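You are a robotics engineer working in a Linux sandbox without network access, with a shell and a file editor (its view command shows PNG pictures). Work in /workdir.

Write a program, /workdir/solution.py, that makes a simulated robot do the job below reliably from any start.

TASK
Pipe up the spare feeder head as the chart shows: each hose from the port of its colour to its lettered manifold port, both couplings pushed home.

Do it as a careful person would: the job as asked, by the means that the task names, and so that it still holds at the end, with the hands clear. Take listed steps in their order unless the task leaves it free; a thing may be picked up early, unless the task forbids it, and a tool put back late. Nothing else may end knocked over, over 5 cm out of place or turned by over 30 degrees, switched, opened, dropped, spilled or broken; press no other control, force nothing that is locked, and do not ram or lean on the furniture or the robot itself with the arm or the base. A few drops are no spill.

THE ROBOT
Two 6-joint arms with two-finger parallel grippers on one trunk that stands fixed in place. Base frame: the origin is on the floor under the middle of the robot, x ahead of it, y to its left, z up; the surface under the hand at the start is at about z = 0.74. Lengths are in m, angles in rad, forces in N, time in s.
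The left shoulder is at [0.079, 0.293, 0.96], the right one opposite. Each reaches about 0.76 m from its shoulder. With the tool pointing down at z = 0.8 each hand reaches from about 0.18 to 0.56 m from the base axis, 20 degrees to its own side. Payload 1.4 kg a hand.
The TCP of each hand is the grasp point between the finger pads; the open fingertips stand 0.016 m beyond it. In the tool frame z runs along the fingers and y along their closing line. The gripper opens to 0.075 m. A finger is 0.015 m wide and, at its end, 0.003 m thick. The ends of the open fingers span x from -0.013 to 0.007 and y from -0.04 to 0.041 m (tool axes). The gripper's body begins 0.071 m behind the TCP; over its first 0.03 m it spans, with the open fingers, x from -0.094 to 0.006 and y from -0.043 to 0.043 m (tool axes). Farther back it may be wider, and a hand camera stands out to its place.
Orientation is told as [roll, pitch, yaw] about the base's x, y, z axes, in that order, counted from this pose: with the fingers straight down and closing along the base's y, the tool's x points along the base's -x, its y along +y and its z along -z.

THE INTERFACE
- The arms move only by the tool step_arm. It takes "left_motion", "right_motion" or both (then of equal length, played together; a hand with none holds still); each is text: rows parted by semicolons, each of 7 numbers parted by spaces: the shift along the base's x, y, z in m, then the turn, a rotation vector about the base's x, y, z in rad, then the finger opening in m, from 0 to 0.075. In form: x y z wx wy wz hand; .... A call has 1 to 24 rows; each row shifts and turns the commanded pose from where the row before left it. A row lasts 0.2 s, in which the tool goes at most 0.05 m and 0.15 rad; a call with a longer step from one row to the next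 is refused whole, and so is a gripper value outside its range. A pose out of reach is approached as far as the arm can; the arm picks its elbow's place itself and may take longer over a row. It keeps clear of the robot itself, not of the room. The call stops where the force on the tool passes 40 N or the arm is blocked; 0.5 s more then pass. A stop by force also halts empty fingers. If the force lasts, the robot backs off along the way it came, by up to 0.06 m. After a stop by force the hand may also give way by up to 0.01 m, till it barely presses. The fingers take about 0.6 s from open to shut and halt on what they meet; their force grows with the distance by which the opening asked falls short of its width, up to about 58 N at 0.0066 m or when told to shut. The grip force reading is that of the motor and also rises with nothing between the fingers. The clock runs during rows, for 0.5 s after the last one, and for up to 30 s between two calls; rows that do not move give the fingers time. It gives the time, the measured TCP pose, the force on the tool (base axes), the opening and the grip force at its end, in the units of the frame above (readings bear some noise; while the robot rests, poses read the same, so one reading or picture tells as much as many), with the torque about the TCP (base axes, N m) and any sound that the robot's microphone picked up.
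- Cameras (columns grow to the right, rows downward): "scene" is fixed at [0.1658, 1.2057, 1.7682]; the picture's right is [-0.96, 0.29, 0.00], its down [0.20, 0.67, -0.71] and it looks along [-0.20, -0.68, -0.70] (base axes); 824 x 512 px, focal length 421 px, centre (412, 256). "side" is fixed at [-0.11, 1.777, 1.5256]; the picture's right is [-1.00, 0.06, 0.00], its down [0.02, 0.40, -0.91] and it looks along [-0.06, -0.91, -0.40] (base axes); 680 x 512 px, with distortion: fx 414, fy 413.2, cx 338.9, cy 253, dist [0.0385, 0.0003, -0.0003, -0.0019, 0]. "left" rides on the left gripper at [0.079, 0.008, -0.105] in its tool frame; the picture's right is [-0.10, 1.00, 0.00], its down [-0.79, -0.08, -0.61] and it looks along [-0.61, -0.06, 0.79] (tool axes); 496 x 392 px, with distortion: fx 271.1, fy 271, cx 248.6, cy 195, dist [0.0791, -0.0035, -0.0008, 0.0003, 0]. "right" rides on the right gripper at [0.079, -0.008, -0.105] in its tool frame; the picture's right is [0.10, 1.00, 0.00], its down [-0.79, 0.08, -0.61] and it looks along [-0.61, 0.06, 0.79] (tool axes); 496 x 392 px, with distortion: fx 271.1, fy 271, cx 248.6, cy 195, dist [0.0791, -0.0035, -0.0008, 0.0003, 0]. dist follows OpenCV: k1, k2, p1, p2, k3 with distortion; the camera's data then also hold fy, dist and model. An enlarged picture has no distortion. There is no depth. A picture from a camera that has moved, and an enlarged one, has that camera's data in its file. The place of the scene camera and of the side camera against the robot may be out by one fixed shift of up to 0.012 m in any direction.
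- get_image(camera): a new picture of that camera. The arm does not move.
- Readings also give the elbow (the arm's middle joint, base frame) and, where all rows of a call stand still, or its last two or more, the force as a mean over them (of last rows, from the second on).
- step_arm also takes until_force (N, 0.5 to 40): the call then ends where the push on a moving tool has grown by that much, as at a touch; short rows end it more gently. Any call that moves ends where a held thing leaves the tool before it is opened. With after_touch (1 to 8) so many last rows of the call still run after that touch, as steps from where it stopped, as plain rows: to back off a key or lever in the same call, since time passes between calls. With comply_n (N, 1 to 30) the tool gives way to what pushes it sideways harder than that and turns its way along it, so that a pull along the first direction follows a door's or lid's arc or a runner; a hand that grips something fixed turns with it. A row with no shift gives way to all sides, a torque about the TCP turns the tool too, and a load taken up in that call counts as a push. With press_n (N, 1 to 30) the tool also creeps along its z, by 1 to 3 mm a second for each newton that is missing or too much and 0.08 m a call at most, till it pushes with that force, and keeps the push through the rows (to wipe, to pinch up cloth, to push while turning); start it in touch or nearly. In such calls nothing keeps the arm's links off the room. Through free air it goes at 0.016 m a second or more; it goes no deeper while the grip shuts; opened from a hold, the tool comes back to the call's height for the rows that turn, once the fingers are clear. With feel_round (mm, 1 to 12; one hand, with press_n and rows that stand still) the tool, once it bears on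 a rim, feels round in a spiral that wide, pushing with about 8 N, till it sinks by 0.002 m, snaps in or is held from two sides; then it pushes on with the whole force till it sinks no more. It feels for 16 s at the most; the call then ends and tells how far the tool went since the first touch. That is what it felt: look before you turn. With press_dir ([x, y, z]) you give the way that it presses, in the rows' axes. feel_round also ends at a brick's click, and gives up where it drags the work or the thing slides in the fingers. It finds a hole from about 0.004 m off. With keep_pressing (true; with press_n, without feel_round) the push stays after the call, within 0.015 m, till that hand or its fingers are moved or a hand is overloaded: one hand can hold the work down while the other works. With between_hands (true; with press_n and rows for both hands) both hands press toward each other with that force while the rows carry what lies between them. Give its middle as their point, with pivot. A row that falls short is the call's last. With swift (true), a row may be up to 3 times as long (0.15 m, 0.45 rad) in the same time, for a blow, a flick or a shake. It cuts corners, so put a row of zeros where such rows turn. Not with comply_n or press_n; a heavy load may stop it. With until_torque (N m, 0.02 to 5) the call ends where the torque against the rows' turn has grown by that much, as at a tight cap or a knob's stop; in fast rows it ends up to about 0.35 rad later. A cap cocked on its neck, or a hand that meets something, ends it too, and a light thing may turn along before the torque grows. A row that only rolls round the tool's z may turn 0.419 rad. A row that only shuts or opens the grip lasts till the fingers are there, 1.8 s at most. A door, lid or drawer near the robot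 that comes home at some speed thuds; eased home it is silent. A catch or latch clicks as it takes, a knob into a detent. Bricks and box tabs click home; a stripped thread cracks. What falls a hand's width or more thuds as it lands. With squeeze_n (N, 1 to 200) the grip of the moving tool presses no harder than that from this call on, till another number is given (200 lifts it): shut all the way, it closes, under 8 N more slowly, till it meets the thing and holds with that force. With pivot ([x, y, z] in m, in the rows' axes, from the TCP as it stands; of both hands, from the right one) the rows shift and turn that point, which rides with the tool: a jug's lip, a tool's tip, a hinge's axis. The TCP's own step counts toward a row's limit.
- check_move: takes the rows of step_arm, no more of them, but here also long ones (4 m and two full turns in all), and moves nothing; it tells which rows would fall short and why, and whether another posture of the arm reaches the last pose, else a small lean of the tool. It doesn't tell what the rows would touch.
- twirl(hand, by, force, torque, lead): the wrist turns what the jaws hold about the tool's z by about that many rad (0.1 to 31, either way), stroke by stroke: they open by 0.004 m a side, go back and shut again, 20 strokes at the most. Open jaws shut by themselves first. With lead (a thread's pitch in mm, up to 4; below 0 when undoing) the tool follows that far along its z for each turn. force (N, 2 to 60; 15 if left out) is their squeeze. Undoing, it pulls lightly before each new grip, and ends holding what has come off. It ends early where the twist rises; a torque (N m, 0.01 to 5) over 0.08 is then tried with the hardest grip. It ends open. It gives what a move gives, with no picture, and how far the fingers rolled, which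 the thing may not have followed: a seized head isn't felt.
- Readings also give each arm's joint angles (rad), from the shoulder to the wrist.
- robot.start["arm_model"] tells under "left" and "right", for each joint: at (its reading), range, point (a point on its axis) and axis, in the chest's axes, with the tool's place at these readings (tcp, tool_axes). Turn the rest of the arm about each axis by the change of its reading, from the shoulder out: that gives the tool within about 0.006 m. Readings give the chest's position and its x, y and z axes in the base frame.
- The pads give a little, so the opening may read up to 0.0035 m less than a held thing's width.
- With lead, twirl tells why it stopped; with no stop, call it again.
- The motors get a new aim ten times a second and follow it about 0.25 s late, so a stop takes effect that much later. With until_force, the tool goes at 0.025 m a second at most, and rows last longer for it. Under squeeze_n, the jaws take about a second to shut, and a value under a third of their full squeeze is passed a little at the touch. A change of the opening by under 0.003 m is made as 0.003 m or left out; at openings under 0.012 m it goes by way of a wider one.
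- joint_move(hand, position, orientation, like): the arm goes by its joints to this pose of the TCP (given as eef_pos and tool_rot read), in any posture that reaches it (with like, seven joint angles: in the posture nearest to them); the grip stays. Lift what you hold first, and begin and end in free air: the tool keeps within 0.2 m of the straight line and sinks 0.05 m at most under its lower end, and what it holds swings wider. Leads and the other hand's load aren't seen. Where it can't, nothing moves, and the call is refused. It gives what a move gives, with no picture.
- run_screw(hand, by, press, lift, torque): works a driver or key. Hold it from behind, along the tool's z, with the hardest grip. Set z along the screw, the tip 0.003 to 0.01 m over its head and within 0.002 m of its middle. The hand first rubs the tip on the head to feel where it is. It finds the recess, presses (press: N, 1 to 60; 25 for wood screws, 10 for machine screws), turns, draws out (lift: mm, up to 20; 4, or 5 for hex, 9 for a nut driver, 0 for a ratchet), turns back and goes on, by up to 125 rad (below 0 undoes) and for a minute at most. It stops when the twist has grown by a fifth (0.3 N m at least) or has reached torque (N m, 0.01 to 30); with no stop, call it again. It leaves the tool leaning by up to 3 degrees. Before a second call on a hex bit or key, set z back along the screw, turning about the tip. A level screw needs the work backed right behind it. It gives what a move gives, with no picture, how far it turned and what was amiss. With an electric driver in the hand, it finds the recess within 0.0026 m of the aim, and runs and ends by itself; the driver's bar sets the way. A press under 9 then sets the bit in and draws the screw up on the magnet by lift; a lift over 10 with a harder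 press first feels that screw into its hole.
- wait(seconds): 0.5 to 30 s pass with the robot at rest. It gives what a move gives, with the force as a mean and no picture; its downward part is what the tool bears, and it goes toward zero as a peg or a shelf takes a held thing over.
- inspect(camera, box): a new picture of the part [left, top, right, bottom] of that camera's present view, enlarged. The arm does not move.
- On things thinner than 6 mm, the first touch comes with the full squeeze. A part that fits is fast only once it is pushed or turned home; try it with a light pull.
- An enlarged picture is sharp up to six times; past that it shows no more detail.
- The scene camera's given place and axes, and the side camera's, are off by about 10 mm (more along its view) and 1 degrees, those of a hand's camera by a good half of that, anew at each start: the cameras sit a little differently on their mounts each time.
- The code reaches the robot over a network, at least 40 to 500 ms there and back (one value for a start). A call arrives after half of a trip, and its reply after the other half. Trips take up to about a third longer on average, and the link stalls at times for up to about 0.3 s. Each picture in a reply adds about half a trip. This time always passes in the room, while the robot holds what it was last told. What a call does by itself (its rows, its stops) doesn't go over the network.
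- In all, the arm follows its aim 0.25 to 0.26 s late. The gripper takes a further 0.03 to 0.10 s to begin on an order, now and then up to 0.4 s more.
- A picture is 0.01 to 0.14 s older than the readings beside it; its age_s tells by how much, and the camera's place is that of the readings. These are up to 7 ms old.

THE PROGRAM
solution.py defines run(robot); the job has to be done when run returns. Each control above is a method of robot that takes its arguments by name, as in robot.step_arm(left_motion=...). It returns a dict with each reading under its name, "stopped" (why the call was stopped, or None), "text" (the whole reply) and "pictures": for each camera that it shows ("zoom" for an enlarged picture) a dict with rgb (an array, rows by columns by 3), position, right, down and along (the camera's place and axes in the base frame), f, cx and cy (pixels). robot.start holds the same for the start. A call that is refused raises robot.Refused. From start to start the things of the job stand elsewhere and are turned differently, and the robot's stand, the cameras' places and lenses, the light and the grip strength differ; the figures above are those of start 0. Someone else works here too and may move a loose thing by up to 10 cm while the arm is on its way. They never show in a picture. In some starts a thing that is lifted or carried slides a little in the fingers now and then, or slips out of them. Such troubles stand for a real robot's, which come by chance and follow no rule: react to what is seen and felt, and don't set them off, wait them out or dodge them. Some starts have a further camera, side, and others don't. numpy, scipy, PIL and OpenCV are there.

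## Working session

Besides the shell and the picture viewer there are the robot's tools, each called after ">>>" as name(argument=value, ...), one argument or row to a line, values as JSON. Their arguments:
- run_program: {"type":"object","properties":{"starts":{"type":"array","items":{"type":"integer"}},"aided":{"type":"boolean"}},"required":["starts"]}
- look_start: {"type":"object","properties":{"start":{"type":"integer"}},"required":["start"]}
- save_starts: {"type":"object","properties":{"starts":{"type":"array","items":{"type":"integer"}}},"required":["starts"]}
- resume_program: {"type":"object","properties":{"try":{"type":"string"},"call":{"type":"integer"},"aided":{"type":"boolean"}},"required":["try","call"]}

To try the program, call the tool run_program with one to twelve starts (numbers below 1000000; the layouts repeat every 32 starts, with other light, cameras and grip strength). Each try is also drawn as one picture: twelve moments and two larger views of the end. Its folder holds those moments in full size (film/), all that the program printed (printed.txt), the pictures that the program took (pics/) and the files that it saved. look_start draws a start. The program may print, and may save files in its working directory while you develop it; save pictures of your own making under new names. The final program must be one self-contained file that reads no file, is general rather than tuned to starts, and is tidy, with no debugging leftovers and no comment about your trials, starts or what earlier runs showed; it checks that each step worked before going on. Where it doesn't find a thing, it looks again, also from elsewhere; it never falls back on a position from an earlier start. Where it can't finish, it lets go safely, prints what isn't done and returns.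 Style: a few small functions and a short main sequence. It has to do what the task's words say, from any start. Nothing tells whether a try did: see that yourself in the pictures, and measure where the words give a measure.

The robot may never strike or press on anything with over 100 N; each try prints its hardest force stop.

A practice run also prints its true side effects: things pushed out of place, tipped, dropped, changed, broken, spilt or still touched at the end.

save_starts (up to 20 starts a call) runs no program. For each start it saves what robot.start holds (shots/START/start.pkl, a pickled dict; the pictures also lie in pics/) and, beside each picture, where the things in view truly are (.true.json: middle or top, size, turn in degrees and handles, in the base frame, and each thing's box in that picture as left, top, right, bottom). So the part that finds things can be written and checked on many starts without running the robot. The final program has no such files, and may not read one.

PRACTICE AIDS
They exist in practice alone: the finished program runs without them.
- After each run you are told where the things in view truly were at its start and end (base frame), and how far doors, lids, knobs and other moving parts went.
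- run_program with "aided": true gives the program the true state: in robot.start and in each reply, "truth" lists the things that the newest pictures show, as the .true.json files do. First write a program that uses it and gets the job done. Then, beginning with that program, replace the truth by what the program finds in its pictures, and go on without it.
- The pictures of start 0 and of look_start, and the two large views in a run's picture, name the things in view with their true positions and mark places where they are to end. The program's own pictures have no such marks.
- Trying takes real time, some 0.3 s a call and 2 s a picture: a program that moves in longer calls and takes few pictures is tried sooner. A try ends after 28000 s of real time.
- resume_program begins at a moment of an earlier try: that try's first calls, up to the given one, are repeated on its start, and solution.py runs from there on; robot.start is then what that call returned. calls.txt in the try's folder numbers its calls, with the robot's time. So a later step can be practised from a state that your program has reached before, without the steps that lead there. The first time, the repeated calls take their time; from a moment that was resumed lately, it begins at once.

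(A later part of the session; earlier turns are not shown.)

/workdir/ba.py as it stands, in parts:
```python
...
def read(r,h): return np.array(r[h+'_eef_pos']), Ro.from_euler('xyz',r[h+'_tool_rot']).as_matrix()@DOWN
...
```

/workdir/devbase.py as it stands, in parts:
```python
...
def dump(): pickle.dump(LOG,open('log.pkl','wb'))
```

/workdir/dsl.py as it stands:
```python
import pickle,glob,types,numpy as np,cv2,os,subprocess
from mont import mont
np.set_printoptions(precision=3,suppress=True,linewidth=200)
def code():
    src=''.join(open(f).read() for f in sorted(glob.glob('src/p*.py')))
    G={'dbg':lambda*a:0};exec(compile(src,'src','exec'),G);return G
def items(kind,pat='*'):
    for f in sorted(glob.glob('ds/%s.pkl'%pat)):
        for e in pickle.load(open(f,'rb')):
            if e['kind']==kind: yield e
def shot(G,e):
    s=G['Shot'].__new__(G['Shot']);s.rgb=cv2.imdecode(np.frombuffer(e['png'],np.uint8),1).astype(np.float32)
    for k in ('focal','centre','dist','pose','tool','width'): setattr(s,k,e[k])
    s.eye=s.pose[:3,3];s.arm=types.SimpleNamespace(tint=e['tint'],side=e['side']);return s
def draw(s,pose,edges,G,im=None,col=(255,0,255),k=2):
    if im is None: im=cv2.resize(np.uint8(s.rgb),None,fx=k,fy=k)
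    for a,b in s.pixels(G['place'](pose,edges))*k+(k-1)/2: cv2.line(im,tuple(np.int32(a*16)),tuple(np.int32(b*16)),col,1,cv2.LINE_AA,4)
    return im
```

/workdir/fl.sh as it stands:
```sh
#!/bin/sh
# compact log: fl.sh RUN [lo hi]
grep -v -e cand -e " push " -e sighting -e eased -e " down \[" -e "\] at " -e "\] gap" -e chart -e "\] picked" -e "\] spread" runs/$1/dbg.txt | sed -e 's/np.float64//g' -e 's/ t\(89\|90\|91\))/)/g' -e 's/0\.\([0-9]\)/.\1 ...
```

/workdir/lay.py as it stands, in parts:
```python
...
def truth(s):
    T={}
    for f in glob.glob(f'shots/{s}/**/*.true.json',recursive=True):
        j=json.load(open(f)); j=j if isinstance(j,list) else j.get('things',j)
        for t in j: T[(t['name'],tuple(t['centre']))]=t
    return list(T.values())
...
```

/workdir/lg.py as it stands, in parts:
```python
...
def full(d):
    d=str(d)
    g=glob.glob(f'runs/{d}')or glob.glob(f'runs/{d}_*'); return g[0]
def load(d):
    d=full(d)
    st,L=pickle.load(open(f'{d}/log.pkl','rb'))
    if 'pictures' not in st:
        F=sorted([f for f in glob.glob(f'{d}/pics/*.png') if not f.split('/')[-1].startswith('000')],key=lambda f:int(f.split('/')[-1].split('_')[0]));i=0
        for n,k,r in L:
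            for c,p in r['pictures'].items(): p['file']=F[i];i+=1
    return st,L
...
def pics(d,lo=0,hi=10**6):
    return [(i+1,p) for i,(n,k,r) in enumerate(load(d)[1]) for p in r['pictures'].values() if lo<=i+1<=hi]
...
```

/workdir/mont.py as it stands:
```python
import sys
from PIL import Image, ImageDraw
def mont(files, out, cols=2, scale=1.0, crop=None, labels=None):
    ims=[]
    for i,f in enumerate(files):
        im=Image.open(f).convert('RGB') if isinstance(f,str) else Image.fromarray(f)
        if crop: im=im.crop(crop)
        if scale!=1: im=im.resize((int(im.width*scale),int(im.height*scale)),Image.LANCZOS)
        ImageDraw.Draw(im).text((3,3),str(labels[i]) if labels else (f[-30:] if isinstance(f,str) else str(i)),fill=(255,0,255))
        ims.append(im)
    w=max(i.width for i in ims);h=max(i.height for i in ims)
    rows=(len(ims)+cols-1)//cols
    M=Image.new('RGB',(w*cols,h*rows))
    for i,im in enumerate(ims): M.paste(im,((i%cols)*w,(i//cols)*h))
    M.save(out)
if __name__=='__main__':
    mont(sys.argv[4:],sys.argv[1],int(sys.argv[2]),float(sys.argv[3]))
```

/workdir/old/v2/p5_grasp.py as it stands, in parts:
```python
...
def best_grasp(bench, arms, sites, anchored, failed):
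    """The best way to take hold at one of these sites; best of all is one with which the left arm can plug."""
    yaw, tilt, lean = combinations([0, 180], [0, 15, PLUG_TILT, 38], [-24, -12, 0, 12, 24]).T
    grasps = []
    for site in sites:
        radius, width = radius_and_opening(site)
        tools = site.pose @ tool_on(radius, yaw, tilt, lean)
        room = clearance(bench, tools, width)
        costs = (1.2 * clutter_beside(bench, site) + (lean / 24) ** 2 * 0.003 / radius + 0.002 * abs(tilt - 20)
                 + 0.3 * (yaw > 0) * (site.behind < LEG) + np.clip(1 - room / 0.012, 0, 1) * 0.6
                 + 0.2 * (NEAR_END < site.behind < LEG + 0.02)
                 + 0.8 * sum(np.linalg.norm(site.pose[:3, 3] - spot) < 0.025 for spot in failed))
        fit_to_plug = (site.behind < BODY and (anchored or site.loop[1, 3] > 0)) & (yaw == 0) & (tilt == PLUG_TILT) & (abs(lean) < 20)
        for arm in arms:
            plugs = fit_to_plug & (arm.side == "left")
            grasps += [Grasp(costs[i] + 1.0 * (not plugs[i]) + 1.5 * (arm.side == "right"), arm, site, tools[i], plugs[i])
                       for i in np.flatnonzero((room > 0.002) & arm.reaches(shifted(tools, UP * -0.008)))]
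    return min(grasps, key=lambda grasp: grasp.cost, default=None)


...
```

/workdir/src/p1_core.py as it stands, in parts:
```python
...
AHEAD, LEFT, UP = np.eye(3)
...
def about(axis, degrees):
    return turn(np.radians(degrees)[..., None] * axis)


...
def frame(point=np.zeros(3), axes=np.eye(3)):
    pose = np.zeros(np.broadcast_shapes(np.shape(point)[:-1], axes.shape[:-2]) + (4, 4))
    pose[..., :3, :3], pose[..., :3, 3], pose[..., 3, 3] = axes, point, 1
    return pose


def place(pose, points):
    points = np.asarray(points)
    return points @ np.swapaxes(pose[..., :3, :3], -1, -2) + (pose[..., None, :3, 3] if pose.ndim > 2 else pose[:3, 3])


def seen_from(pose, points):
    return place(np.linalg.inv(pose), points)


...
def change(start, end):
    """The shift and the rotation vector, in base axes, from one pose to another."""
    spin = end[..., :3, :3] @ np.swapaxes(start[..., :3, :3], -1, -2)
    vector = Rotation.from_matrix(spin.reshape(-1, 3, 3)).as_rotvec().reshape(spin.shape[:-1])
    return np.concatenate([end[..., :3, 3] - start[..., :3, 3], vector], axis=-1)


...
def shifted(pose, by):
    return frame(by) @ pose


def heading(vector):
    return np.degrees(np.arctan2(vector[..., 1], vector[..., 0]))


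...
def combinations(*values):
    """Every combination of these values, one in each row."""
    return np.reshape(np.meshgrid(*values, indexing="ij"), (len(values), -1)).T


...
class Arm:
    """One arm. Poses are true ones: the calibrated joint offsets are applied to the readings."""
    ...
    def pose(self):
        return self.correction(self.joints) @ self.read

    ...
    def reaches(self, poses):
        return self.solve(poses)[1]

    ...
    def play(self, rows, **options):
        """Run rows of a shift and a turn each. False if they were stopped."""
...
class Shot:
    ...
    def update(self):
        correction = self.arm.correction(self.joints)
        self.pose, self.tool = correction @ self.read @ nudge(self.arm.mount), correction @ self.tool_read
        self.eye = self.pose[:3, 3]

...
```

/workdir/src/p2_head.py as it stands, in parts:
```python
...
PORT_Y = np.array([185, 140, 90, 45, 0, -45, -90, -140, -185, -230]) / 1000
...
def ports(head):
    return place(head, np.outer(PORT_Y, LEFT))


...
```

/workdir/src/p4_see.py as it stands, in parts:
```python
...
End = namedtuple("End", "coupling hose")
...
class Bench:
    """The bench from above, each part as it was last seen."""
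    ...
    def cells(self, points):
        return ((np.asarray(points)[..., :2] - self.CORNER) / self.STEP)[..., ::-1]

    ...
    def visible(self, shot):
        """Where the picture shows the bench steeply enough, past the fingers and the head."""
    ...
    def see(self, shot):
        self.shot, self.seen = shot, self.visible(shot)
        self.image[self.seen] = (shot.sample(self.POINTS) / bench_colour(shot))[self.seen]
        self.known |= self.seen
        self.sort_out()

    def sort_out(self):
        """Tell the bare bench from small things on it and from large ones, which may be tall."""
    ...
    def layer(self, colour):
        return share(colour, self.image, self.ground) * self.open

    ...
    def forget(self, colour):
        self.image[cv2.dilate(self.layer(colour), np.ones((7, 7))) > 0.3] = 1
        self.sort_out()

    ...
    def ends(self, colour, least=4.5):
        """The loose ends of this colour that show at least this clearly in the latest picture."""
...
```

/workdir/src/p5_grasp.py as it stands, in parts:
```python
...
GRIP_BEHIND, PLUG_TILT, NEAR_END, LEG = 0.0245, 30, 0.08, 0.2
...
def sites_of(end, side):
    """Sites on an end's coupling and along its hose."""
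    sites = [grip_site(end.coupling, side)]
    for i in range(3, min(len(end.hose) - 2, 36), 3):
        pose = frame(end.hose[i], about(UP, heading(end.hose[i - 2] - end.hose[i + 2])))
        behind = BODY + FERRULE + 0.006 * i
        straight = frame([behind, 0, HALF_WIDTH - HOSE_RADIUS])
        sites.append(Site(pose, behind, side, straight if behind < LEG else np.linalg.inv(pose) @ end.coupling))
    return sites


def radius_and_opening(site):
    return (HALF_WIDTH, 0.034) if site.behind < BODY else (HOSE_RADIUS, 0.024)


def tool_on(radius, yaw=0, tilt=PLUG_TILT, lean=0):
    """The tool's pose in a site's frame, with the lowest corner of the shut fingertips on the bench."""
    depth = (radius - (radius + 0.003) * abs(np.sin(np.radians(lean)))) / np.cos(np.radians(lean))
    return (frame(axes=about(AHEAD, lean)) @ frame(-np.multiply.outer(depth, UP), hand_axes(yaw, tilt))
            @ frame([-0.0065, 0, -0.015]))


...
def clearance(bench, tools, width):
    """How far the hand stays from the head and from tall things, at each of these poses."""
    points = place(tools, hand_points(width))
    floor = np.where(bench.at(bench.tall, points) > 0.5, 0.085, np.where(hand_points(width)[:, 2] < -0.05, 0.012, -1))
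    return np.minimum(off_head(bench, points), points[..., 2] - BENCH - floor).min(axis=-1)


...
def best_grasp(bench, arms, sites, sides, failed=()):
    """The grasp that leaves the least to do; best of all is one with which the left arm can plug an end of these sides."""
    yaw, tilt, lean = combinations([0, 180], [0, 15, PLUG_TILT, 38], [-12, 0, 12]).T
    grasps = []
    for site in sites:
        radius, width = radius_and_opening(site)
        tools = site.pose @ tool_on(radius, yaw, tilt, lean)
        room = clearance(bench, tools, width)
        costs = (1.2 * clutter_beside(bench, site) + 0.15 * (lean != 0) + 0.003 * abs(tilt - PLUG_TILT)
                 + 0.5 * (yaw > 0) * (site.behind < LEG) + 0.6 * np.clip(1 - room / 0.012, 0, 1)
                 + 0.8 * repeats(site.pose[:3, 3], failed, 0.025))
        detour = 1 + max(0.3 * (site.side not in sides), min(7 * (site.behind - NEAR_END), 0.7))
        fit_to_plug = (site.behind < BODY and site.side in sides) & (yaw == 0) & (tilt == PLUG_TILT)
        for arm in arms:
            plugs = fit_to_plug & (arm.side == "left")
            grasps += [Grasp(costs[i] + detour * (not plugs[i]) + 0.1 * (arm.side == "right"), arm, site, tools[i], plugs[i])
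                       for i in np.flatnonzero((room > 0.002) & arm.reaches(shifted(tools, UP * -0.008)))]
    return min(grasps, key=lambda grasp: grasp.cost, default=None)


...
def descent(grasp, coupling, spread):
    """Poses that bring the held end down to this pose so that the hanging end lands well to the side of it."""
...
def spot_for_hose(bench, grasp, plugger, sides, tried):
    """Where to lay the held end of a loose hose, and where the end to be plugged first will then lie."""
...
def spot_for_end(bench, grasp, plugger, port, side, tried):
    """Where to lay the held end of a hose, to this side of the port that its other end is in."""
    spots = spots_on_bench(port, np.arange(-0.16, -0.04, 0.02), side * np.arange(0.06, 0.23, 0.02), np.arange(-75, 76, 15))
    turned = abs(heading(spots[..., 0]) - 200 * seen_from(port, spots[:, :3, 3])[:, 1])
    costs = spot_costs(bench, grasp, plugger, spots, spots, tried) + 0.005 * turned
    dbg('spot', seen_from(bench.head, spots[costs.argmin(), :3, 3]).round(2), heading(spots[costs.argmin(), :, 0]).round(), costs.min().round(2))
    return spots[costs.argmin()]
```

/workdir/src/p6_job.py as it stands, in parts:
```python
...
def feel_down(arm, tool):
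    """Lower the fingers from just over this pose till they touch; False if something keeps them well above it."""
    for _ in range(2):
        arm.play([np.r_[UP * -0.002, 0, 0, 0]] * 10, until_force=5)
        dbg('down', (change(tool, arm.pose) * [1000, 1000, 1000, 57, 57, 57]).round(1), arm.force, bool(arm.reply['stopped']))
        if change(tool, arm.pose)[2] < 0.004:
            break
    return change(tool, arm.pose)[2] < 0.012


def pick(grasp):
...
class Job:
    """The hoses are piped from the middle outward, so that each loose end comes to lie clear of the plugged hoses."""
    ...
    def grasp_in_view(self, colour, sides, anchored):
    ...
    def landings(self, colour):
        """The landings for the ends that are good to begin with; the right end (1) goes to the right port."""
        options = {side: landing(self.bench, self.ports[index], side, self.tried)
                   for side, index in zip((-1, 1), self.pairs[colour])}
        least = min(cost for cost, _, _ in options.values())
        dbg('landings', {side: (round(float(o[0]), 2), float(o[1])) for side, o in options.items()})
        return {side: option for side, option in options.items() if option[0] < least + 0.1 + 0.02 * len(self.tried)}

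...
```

```bash
cd /workdir && cat > t5.py <<'E'
from dsl import *
import time,sys
G=code();globals().update(G);G['dbg']=lambda*a:0
I=[];Lb=[]
COL=dict(red=(255,0,0),green=(0,200,0),blue=(0,0,255),yellow=(255,220,0),white=(255,255,255))
for run in sys.argv[1:]:
    rb=types.SimpleNamespace(start=pickle.load(open(f'shots/{run}/start.pkl','rb')))
    job=Job([Arm(rb,'left'),Arm(rb,'right')]);b=None;S=[]
    for i,e in enumerate(items('see','027_start'+run)):
        if b is None: b=Bench(e['head'])
        S.append(shot(G,e));b.see(S[-1])
        if i==6: break
    job.bench,job.head=b,b.head;job.ports=b.head@frame(np.outer(PORT_Y,LEFT))
    job.pairs=dict(red=[2,7],white=[1,5],yellow=[0,3],blue=[4,9],green=[6,8])
    im=np.uint8(np.clip(b.image*110,0,255)*(0.5+0.5*b.known[...,None]))
    def arrow(p,c,w): cv2.arrowedLine(im,tuple(np.int32(b.cells(place(p,-AHEAD*0.05)))),tuple(np.int32(b.cells(p[:3,3]))),c,w)
    for c in job.pairs:
        t=time.time();L=job.landings(c);gs=[]
        for s in S:
            b.shot,b.seen=s,b.visible(s)
            if (b.layer(c)*b.seen).sum()>150: gs.append(job.grasp_in_view(c,list(L),False))
        g=min([g for g in gs if g],key=lambda g:g.cost,default=None);t1=time.time()
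        txt='%s %s %s'%(run,c,{k:(round(float(v[0]),2),float(v[1])) for k,v in L.items()})
        if g:
            txt+=' %s c%.2f s%.3f side%d %s'%(g.arm.side,g.cost,g.site.behind,g.site.side,g.plugs);cv2.circle(im,tuple(np.int32(b.cells(g.site.pose[:3,3]))),8,COL[c],2)
            if not g.plugs:
                sp,w=spot_for_hose(b,g,job.plugger,list(L),[]);arrow(sp,COL[c],1);arrow(w,COL[c],3);D=descent(g,sp,0.5)
                txt+=' reach%s'%g.arm.reaches(np.array(D))
            else: sp=spot_for_end(b,g,job.plugger,job.ports[job.pairs[c][int(g.site.side>0)]],g.site.side,[]);arrow(sp,COL[c],1)
        print(txt,'%.1f %.1f'%(t1-t,time.time()-t1))
        b.forget(c);b.plugged|=set(job.pairs[c])
    I.append(im[::-1,::-1].copy());Lb.append(run)
pickle.dump((I,Lb),open('v/t5_%s.pkl'%sys.argv[1],'wb'))
E
python t5.py 0 14 19 & python t5.py 2 5 8; wait; python - <<'E'
import pickle
from mont import mont
a,b=[pickle.load(open('v/t5_%s.pkl'%k,'rb')) for k in '02']
mont(a[0]+b[0],'v/a.png',2,0.85,labels=a[1]+b[1])
E
```

```text
0 red {-1: (0.01, 0.75), 1: (0.01, 0.75)} left c0.00 s0.025 side-1 True 4.2 0.3
0 white {1: (0.03, 1.0)} right c1.10 s0.072 side1 False reach[ True  True  True] 3.0 1.7
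0 yellow {1: (0.01, 0.75)} right c1.96 s0.198 side1 False reach[False  True  True] 2.3 2.2
0 blue {-1: (0.04, 1.0)} left c1.45 s0.144 side1 False reach[ True  True  True] 5.7 2.3
0 green {-1: (0.04, 1.0)} left c0.00 s0.025 side-1 True 0.8 0.8
14 red {-1: (0.01, 0.75), 1: (0.01, 0.75)} left c0.00 s0.025 side1 True 2.1 0.7
14 white {1: (0.03, 1.0)} right c1.10 s0.072 side1 False reach[ True  True  True] 4.5 2.0
14 yellow {1: (0.01, 0.75)} left c0.67 s0.025 side1 True 3.1 0.4
14 blue {-1: (0.04, 1.0)} left c1.10 s0.025 side-1 True 3.1 0.5
14 green {-1: (0.04, 1.0)} left c0.58 s0.025 side-1 True 1.3 0.5
19 red {-1: (0.01, 0.75), 1: (0.01, 0.75)} left c0.56 s0.025 side-1 True 3.0 0.3
19 white {1: (0.03, 1.0)} right c1.10 s0.025 side1 False reach[ True  True  True] 2.6 1.7
19 yellow {1: (0.01, 0.75)} left c1.07 s0.090 side1 False reach[ True  True  True] 2.7 2.0
19 blue {-1: (0.04, 1.0)} left c0.81 s0.025 side-1 True 2.8 0.4
19 green {-1: (0.04, 1.0)} left c0.00 s0.025 side-1 True 2.6 0.5
2 red {-1: (0.01, 0.75), 1: (0.01, 0.75)} left c1.20 s0.108 side1 False reach[ True  True  True] 4.0 1.8
2 white {1: (0.03, 1.0)} right c1.10 s0.054 side1 False reach[ True  True  True] 4.1 1.9
2 yellow {1: (0.01, 0.75)} left c1.07 s0.090 side1 False reach[ True  True  True] 2.9 2.0
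2 blue {-1: (0.04, 1.0)} left c0.23 s0.025 side-1 True 3.1 0.4
2 green {-1: (0.04, 1.0)} left c0.15 s0.025 side-1 True 3.5 0.5
5 red {-1: (0.01, 0.75), 1: (0.01, 0.75)} left c0.00 s0.025 side-1 True 5.3 0.4
5 white {1: (0.03, 1.0)} right c1.10 s0.072 side1 False reach[ True  True  True] 4.0 1.8
5 yellow {1: (0.01, 0.75)} right c1.10 s0.072 side1 False reach[ True  True  True] 3.4 2.0
5 blue {-1: (0.04, 1.0)} left c1.51 s0.126 side-1 False reach[ True  True  True] 3.6 2.4
5 green {-1: (0.04, 1.0)} left c0.00 s0.025 side-1 True 1.1 0.5
8 red {-1: (0.01, 0.75), 1: (0.01, 0.75)} left c1.00 s0.072 side-1 False reach[ True  True  True] 4.3 1.7
8 white {1: (0.03, 1.0)} right c1.10 s0.025 side1 False reach[ True  True  True] 3.8 1.7
8 yellow {1: (0.01, 0.75)} right c1.75 s0.126 side1 False reach[ True  True  True] 2.4 2.4
8 blue {-1: (0.04, 1.0)} 5.0 0.0
8 green {-1: (0.04, 1.0)} left c1.30 s0.072 side1 False reach[ True  True  True] 2.1 2.3
```

View /workdir/v/a.png

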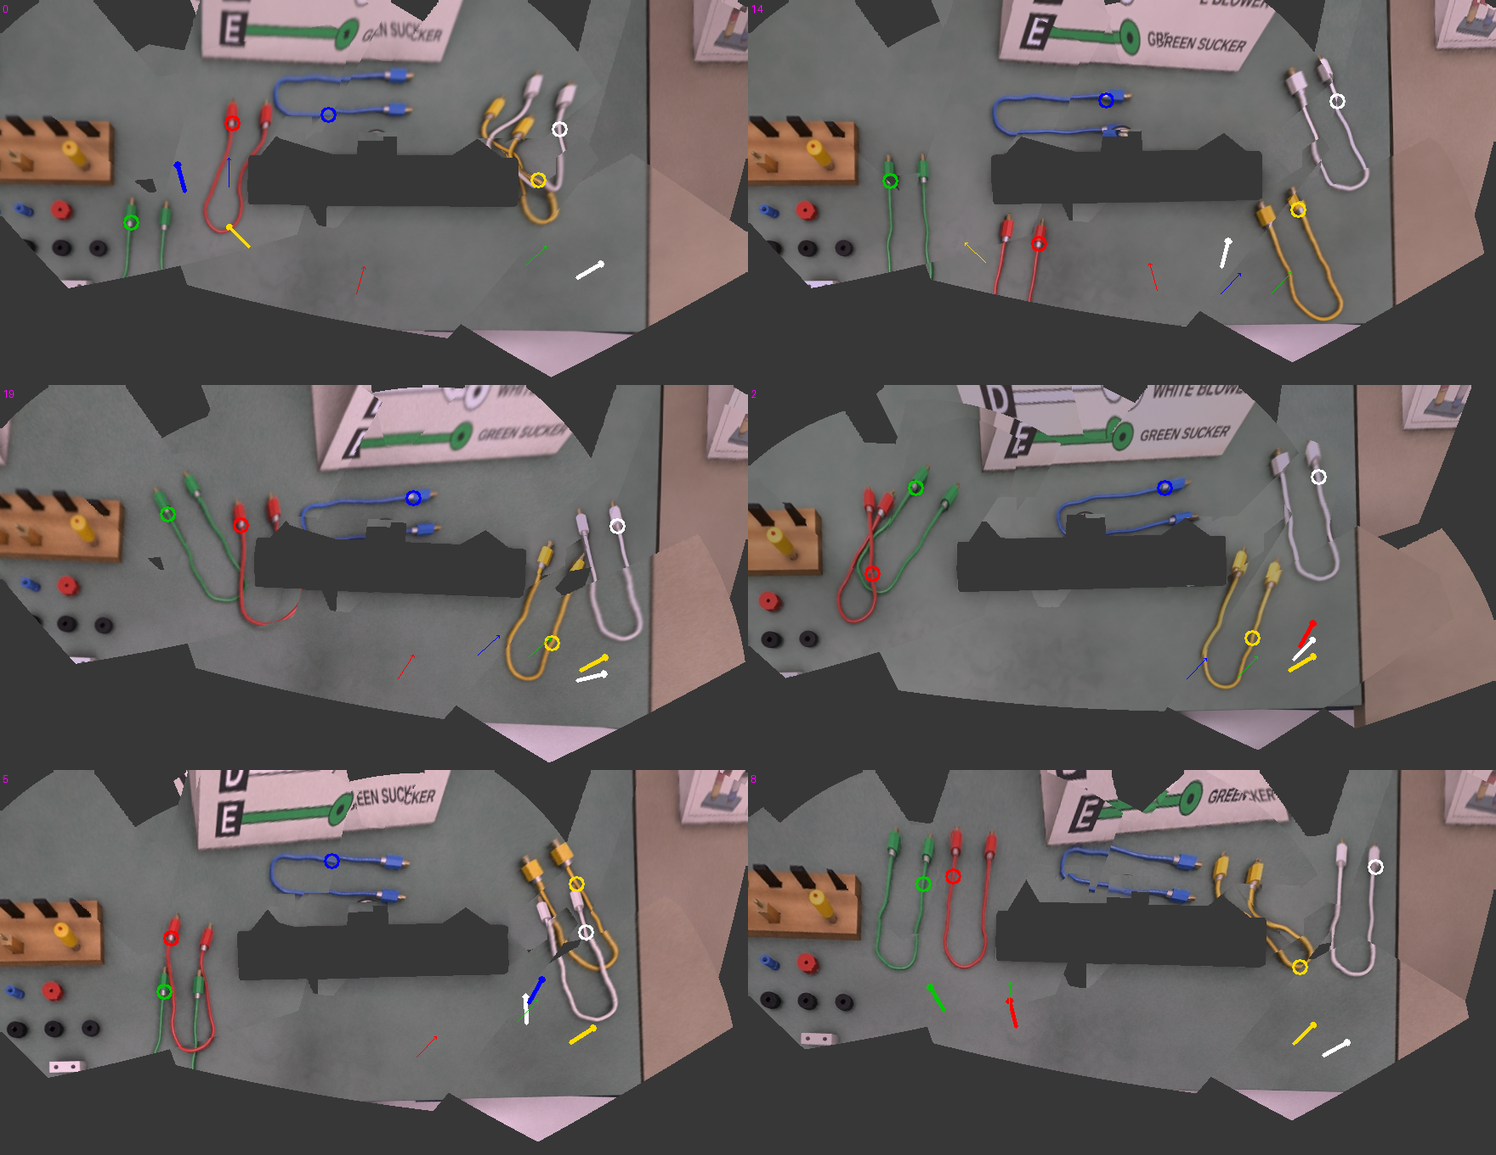

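```bash
cd /workdir && ./fl.sh 027_start8 | grep "find blue" | head -3; cat > t6.py <<'E'
from dsl import *
G=code();globals().update(G);G['dbg']=lambda*a:0
run='8'
rb=types.SimpleNamespace(start=pickle.load(open(f'shots/{run}/start.pkl','rb')));A=Arm(rb,'left');b=None;S=[]
for i,e in enumerate(items('see','027_start'+run)):
    if b is None: b=Bench(e['head'])
    S.append(shot(G,e));b.see(S[-1])
    if i==4: break
print(b.head[:3,3])
yaw, tilt, lean = combinations([0, 180], [0, 15, PLUG_TILT, 38], [-24,-12, 0, 12,24]).T
for end in b.ends('blue'):
    for s in sites_of(end,1):
        r,w=radius_and_opening(s);T=s.pose@tool_on(r,yaw,tilt,lean);room=clearance(b,T,w);ok=A.reaches(shifted(T,UP*-0.008))
        print('%.3f'%s.behind,s.pose[:2,3],heading(s.pose[:,0]).round(),[(int(yaw[i]),int(tilt[i]),int(lean[i]),int(room[i]*1000)) for i in np.flatnonzero(ok)][:8])
E
python t6.py
```

```text
[136] find blue L c1.61 s.288 [.626 .243] h60 -1 (.644 .054 8 h-100) (.585 .064 8 h-100)
[152] find blue L c1.01 s.072 [.429 .464] h-65 -1 (.437 .425 8 h-65) (.425 .409 8 h-50)
[166] find blue L c.05 s.025 [.415 .54 ] h81 +1 PLUG (.331 .553 8 h88) (.401 .557 8 h85)
[0.49  0.167 0.78 ]
0.025 [0.599 0.073] -102.0 [(0, 0, 24, -17), (0, 15, 12, -12), (0, 15, 24, -17), (0, 30, 12, -2), (0, 30, 24, -14), (0, 38, 12, -8), (0, 38, 24, -16), (180, 0, 12, -12)]
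0.054 [0.602 0.098] -97.0 [(0, 0, 24, -19), (0, 15, 12, -7), (0, 15, 24, -18), (0, 30, 12, -4), (0, 30, 24, -16), (0, 38, 12, -7), (0, 38, 24, -18), (180, 0, 12, -4)]
0.072 [0.605 0.116] -98.0 [(0, 0, 24, -19), (0, 15, 12, -4), (0, 15, 24, -15), (0, 30, 12, -8), (0, 30, 24, -16), (0, 38, 12, -11), (0, 38, 24, -15), (180, 0, 12, -8)]
0.090 [0.607 0.134] -92.0 [(0, 0, 24, -19), (0, 15, 12, -5), (0, 15, 24, -16), (0, 30, 12, -5), (0, 30, 24, -16), (0, 38, 12, -4), (0, 38, 24, -17), (180, 0, 12, -3)]
0.108 [0.607 0.152] -87.0 [(0, 0, 24, -18), (0, 15, 12, -5), (0, 15, 24, -18), (0, 30, 12, -7), (0, 30, 24, -17), (0, 38, 12, -7), (0, 38, 24, -19), (180, 0, 12, -3)]
0.126 [0.606 0.17 ] -96.0 [(0, 0, 12, -4), (0, 0, 24, -19), (0, 15, 12, -5), (0, 15, 24, -16), (0, 30, 12, -4), (0, 30, 24, -16), (0, 38, 12, -3), (0, 38, 24, -17)]
0.144 [0.61  0.187] -114.0 [(0, 0, 12, -12), (0, 0, 24, -19), (0, 15, 12, -10), (0, 15, 24, -13), (0, 30, 24, -7), (180, 0, 12, -3), (180, 0, 24, -9), (180, 15, 12, -5)]
0.162 [0.617 0.203] -103.0 [(0, 0, 12, -3), (0, 0, 24, -19), (0, 15, 12, -3), (0, 15, 24, -9), (0, 30, 12, -1), (0, 30, 24, -5), (0, 38, 24, -6), (180, 0, 12, 2)]
0.180 [0.62  0.221] -101.0 [(0, 0, 12, -3), (0, 0, 24, -19), (0, 15, 12, -6), (0, 15, 24, -12), (0, 30, 12, 0), (0, 30, 24, -5), (0, 38, 24, -10), (180, 0, 12, 5)]
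0.198 [0.625 0.238] -113.0 [(0, 0, 12, -8), (0, 0, 24, -19), (0, 15, 12, 2), (0, 15, 24, -9), (180, 0, 24, -9), (180, 15, 12, -5), (180, 15, 24, -8), (180, 30, 12, -9)]
0.216 [0.635 0.252] -140.0 [(180, 15, 12, -5), (180, 15, 24, -12), (180, 30, 0, -23), (180, 30, 12, -22), (180, 30, 24, -19), (180, 38, 0, -20), (180, 38, 12, -24), (180, 38, 24, -20)]
0.234 [0.651 0.26 ] -170.0 [(180, 30, -12, -24), (180, 30, 0, -24), (180, 30, 12, -23), (180, 30, 24, -23), (180, 38, -24, -22), (180, 38, -12, -21), (180, 38, 0, -15), (180, 38, 12, -20)]
0.025 [0.658 0.061] -103.0 []
0.054 [0.661 0.086] -94.0 [(0, 15, 24, 10), (0, 30, 24, 9), (0, 38, 24, -6), (180, 0, 24, 8)]
0.072 [0.663 0.104] -95.0 [(0, 15, 24, 10), (0, 30, 24, 10), (0, 38, 24, -6), (180, 0, 24, 8)]
0.090 [0.665 0.122] -101.0 [(0, 15, 24, 9), (0, 30, 24, -41), (0, 38, 24, -58), (180, 0, 24, 10), (180, 15, 24, 8)]
0.108 [0.669 0.139] -105.0 [(0, 0, 24, 9), (0, 15, 24, 7), (0, 30, 24, -41), (180, 0, 24, 10), (180, 15, 24, 9), (180, 30, 24, 7)]
0.126 [0.674 0.157] -106.0 [(0, 0, 24, 7), (0, 15, 24, -11), (180, 15, 24, 13), (180, 30, 24, 11)]
0.144 [0.68  0.174] -106.0 [(0, 0, 24, 12), (0, 15, 24, -11), (180, 15, 24, 19), (180, 30, 24, 11), (180, 38, 24, -6)]
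0.162 [0.683 0.191] -94.0 [(0, 15, 24, 8), (0, 30, 24, 1), (0, 38, 24, -13), (180, 0, 24, 10), (180, 15, 24, 14)]
0.180 [0.683 0.209] -94.0 [(0, 15, 24, 8), (0, 30, 24, 1), (0, 38, 24, -40), (180, 0, 24, 10), (180, 15, 24, 8)]
0.198 [0.686 0.227] -98.0 [(0, 0, 24, 10), (0, 15, 24, -44), (180, 0, 24, -77), (180, 15, 24, -73), (180, 30, 24, -71)]
0.216 [0.686 0.245] -73.0 [(0, 15, 24, -76), (0, 30, 24, -76), (0, 38, 24, -76), (180, 0, 24, -76)]
0.234 [0.675 0.258] -26.0 [(0, 30, 12, -44), (0, 30, 24, -17), (0, 38, -12, -51), (0, 38, 0, -31), (0, 38, 12, -17), (0, 38, 24, -19)]
```

```bash
cd /workdir && python - <<'E'
s=open('src/p5_grasp.py').read()
s=s.replace("[0, 15, PLUG_TILT, 38], [-12, 0, 12]).T","[0, 15, PLUG_TILT, 38], [-24, -12, 0, 12, 24]).T")
s=s.replace("0.15 * (lean != 0)","0.001 * lean ** 2")
s=s.replace("min(len(end.hose) - 2, 36)","min(len(end.hose) - 2, 40)")
s=s.replace("& (yaw == 0) & (tilt == PLUG_TILT)\n","& (yaw == 0) & (tilt == PLUG_TILT) & (abs(lean) < 20)\n")
open('src/p5_grasp.py','w').write(s)
s=open('src/p6_job.py').read()
s=s.replace('''    """Lower the fingers from just over this pose till they touch; False if something keeps them well above it."""
''','''    """Lower the open fingers from just over this pose till they touch; False if something keeps them well above it."""
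''')
s=s.replace('''            break
    return change(tool, arm.pose)[2] < 0.012
''','''            break
    # The lower finger of a leaning hand rises as it shuts, and the hand has to follow it down.
    if abs(tool[2, 1]) > 0.1:
        arm.play([np.r_[UP * -0.009 * abs(tool[2, 1]), 0, 0, 0]])
    return change(tool, arm.pose)[2] < 0.012
''')
s=s.replace("if change(tool, arm.pose)[2] < 0.004:","if change(tool, arm.pose)[2] < 0.004 + 0.009 * abs(tool[2, 1]):")
open('src/p6_job.py','w').write(s)
E
cat > t7.py <<'E'
from dsl import *
from lay import truth
import sys
G=code();globals().update(G);G['dbg']=lambda*a:0
for s in range(int(sys.argv[1]),32,2):
    rb=types.SimpleNamespace(start=pickle.load(open(f'shots/{s}/start.pkl','rb')));A=[Arm(rb,'left'),Arm(rb,'right')]
    T=truth(s);o=[t for t in T if 'coupling' not in t['name'] and 'hose' not in t['name']][0]
    ref={'end cone':(0.483,-0.605),'jogger pad':(0.323,0.685),'thumb nut':(0.387,0.647)}[o['name']]
    C=np.array([0.478,0.172])+np.array(o['centre'][:2])-ref
    b=Bench(frame([*C,0.78]));b.known[:]=True;b.sort_out();out=[]
    for c,sides in (('red',[-1,1]),('white',[1]),('yellow',[1]),('blue',[-1]),('green',[-1])):
        H=[h for h in T if h['name']==c+' hose'][0];P=[]
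        for t in [t for t in T if t['name']==c+' coupling']:
            a=t['yaw']+90
            if (about(UP,a)@AHEAD)[:2]@(np.array(t['centre'][:2])-H['centre'][:2])<0:a+=180
            P.append(frame([*t['centre'][:2],0.748],about(UP,a))@frame([0.011,0,0]))
        sites=[]
        for p,q in (P,P[::-1]):
            sd=np.sign(seen_from(p,q[:3,3])[1]);d=0.036+0.006*np.arange(60);a=np.clip((d-0.204)/0.03,0,np.pi)
            pts=np.c_[-np.minimum(d,0.204)-0.03*np.sin(a)+np.maximum(d-0.204-0.03*np.pi,0),sd*0.03*(1-np.cos(a)),np.full(60,-0.0047)]
            sites+=sites_of(End(p,place(p,pts)),sd)
        g=best_grasp(b,A,sites,sides)
        out.append('%s:%s'%(c[0],'NONE' if g is None else 'P' if g.plugs else '%s%.1f/%d/l%d'%(g.arm.side[0],g.cost,g.site.behind*1000,np.degrees(np.arcsin(abs(g.tool[2,1])))+.5)))
    print(s,*out)
E
python t7.py 0 > /tmp/a0 & python t7.py 1 >/tmp/a1; wait; cat /tmp/a0 /tmp/a1 | sort -n
```

```text
0 r:P w:r1.1/24/l0 y:l1.8/252/l12 b:l1.4/72/l12 g:P
1 r:P w:r1.1/24/l0 y:r1.1/24/l0 b:l1.6/72/l24 g:P
2 r:P w:r1.1/54/l0 y:P b:l1.1/54/l12 g:l1.1/54/l12
3 r:l2.2/90/l24 w:r1.1/24/l0 y:r1.3/54/l12 b:l1.3/54/l12 g:l1.2/90/l12
4 r:P w:r1.1/24/l0 y:r1.2/90/l0 b:l1.6/24/l24 g:l1.0/72/l0
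5 r:P w:r1.1/24/l0 y:r1.1/24/l0 b:l1.6/24/l24 g:P
6 r:l1.5/90/l0 w:l1.0/72/l0 y:r1.1/24/l0 b:l1.6/24/l24 g:l1.5/126/l12
7 r:l1.5/24/l12 w:r1.1/24/l0 y:r1.3/54/l12 b:l1.1/72/l12 g:l1.1/90/l0
8 r:P w:r1.1/24/l0 y:l1.7/234/l0 b:l1.6/54/l24 g:l1.1/90/l0
9 r:P w:r1.1/24/l0 y:P b:l1.1/72/l12 g:P
10 r:P w:r1.1/24/l0 y:r1.1/24/l0 b:l1.6/24/l24 g:P
11 r:P w:P y:r1.1/72/l0 b:l1.6/54/l24 g:l1.4/90/l12
12 r:P w:r1.1/24/l0 y:r1.2/24/l0 b:l1.3/90/l12 g:P
13 r:P w:r1.1/24/l0 y:r1.2/24/l0 b:l1.6/24/l24 g:P
14 r:P w:r1.1/54/l0 y:P b:l1.7/24/l24 g:P
15 r:l1.7/216/l0 w:r1.1/24/l0 y:l1.7/198/l0 b:l1.2/72/l12 g:l1.0/72/l0
16 r:P w:r1.1/24/l0 y:r1.1/24/l0 b:l1.4/90/l12 g:P
17 r:P w:r1.1/24/l0 y:l1.0/72/l0 b:l1.5/108/l12 g:P
18 r:P w:r1.1/24/l0 y:r1.1/24/l0 b:NONE g:P
19 r:P w:r1.1/24/l0 y:l1.1/90/l0 b:P g:P
20 r:l1.6/54/l12 w:r1.1/24/l0 y:r1.3/24/l12 b:l1.5/108/l0 g:P
21 r:P w:r1.1/24/l0 y:r1.1/24/l0 b:NONE g:P
22 r:l1.7/198/l0 w:r1.1/72/l0 y:r1.1/24/l0 b:l1.1/72/l12 g:l1.4/54/l12
23 r:P w:r1.1/24/l0 y:r1.1/24/l0 b:l1.6/72/l24 g:P
24 r:P w:r1.1/24/l0 y:r1.1/24/l0 b:l1.9/108/l24 g:P
25 r:P w:r1.1/24/l0 y:l1.1/90/l0 b:l1.7/234/l0 g:P
26 r:P w:l1.1/90/l0 y:r1.2/24/l12 b:l1.7/54/l24 g:l1.3/126/l0
27 r:P w:r1.1/24/l0 y:r1.1/24/l0 b:l1.5/108/l12 g:P
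28 r:P w:r1.1/24/l0 y:l1.0/72/l0 b:l1.7/54/l24 g:l1.0/54/l0
29 r:P w:r1.1/24/l0 y:r1.3/72/l12 b:l1.8/216/l12 g:l1.1/72/l12
30 r:P w:l1.0/72/l0 y:r1.7/72/l24 b:NONE g:l1.0/54/l0
31 r:l1.7/198/l0 w:r1.1/24/l0 y:r1.4/54/l0 b:l1.6/24/l24 g:l1.2/90/l12
```

```bash
cd /workdir && python - <<'E'
from dsl import *
from lay import truth
import json
I=[]
for s in (18,21,30):
    print(s,[(t['name'],np.round(t['centre'],3),t['yaw'],np.round(t['size'],3)) for t in truth(s) if 'blue' in t['name']])
    st=pickle.load(open(f'shots/{s}/start.pkl','rb'))
    im=st['pictures']['scene']['rgb'];I.append(cv2.resize(im[200:420,60:300],None,fx=2,fy=2,interpolation=cv2.INTER_CUBIC))
mont(I,'v/a.png',3,1)
E
ls runs/025_start18 runs/026_start18; ./fl.sh 026_start18 | grep blue | head
```

```text
runs/025_start18:
calls.txt
dbg.txt
film
film.png
log.pkl
pics
printed.txt
solution.py

runs/026_start18:
calls.txt
dbg.txt
film
film.png
log.pkl
pics
printed.txt
solution.pyTraceback (most recent call last):
  File "<stdin>", line 6, in <module>
KeyError: 'yaw'
```

View /workdir/v/a.png

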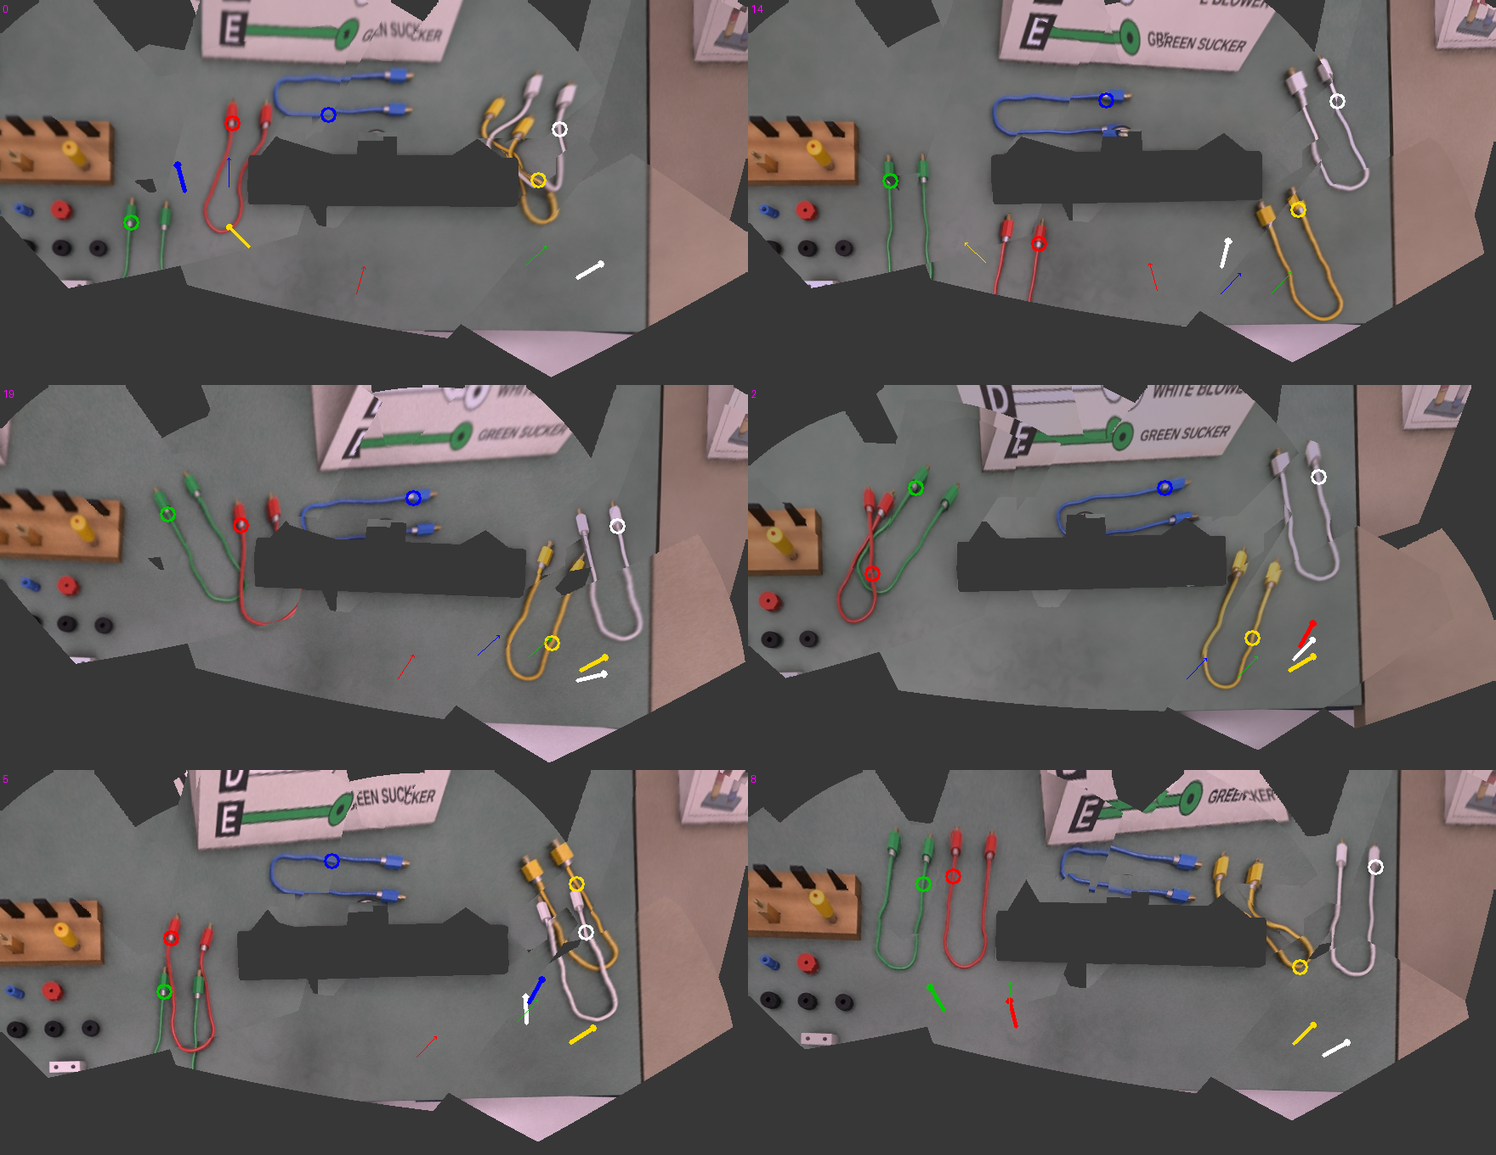

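```bash
cd /workdir && python - <<'E'
from dsl import *
from lay import truth
import json,lg
I=[]
for s in (18,21,30):
    print(s,[(t['name'],np.round(t['centre'],3),t.get('yaw'),t.get('tilt')) for t in truth(s) if 'blue' in t['name']])
    st=pickle.load(open(f'shots/{s}/start.pkl','rb'))
    im=st['pictures']['scene']['rgb'];I.append(cv2.resize(im[200:420,60:300],None,fx=2,fy=2,interpolation=cv2.INTER_CUBIC))
P=lg.pics('026_start18',36,50);print([p[0] for p in P])
I+=[cv2.resize(lg.img(p[1])[::-1,::-1],(480,380)) for p in P[2:5]]
mont(I,'v/b.png',3,1)
E
```

```text
18 [('blue hose', array([0.594, 0.197, 0.744]), None, None), ('blue coupling', array([0.663, 0.105, 0.748]), -140.0, 90), ('blue coupling', array([0.617, 0.067, 0.748]), -140.0, 90)]
21 [('blue hose', array([0.59 , 0.115, 0.744]), None, None), ('blue coupling', array([0.647, 0.013, 0.748]), -150.0, 90), ('blue coupling', array([ 0.595, -0.017,  0.748]), -150.0, 90)]
30 [('blue hose', array([0.589, 0.272, 0.744]), None, None), ('blue coupling', array([0.652, 0.179, 0.748]), -140.0, 90), ('blue coupling', array([0.606, 0.141, 0.748]), -141.0, 90)]
[40, 45, 50]
```

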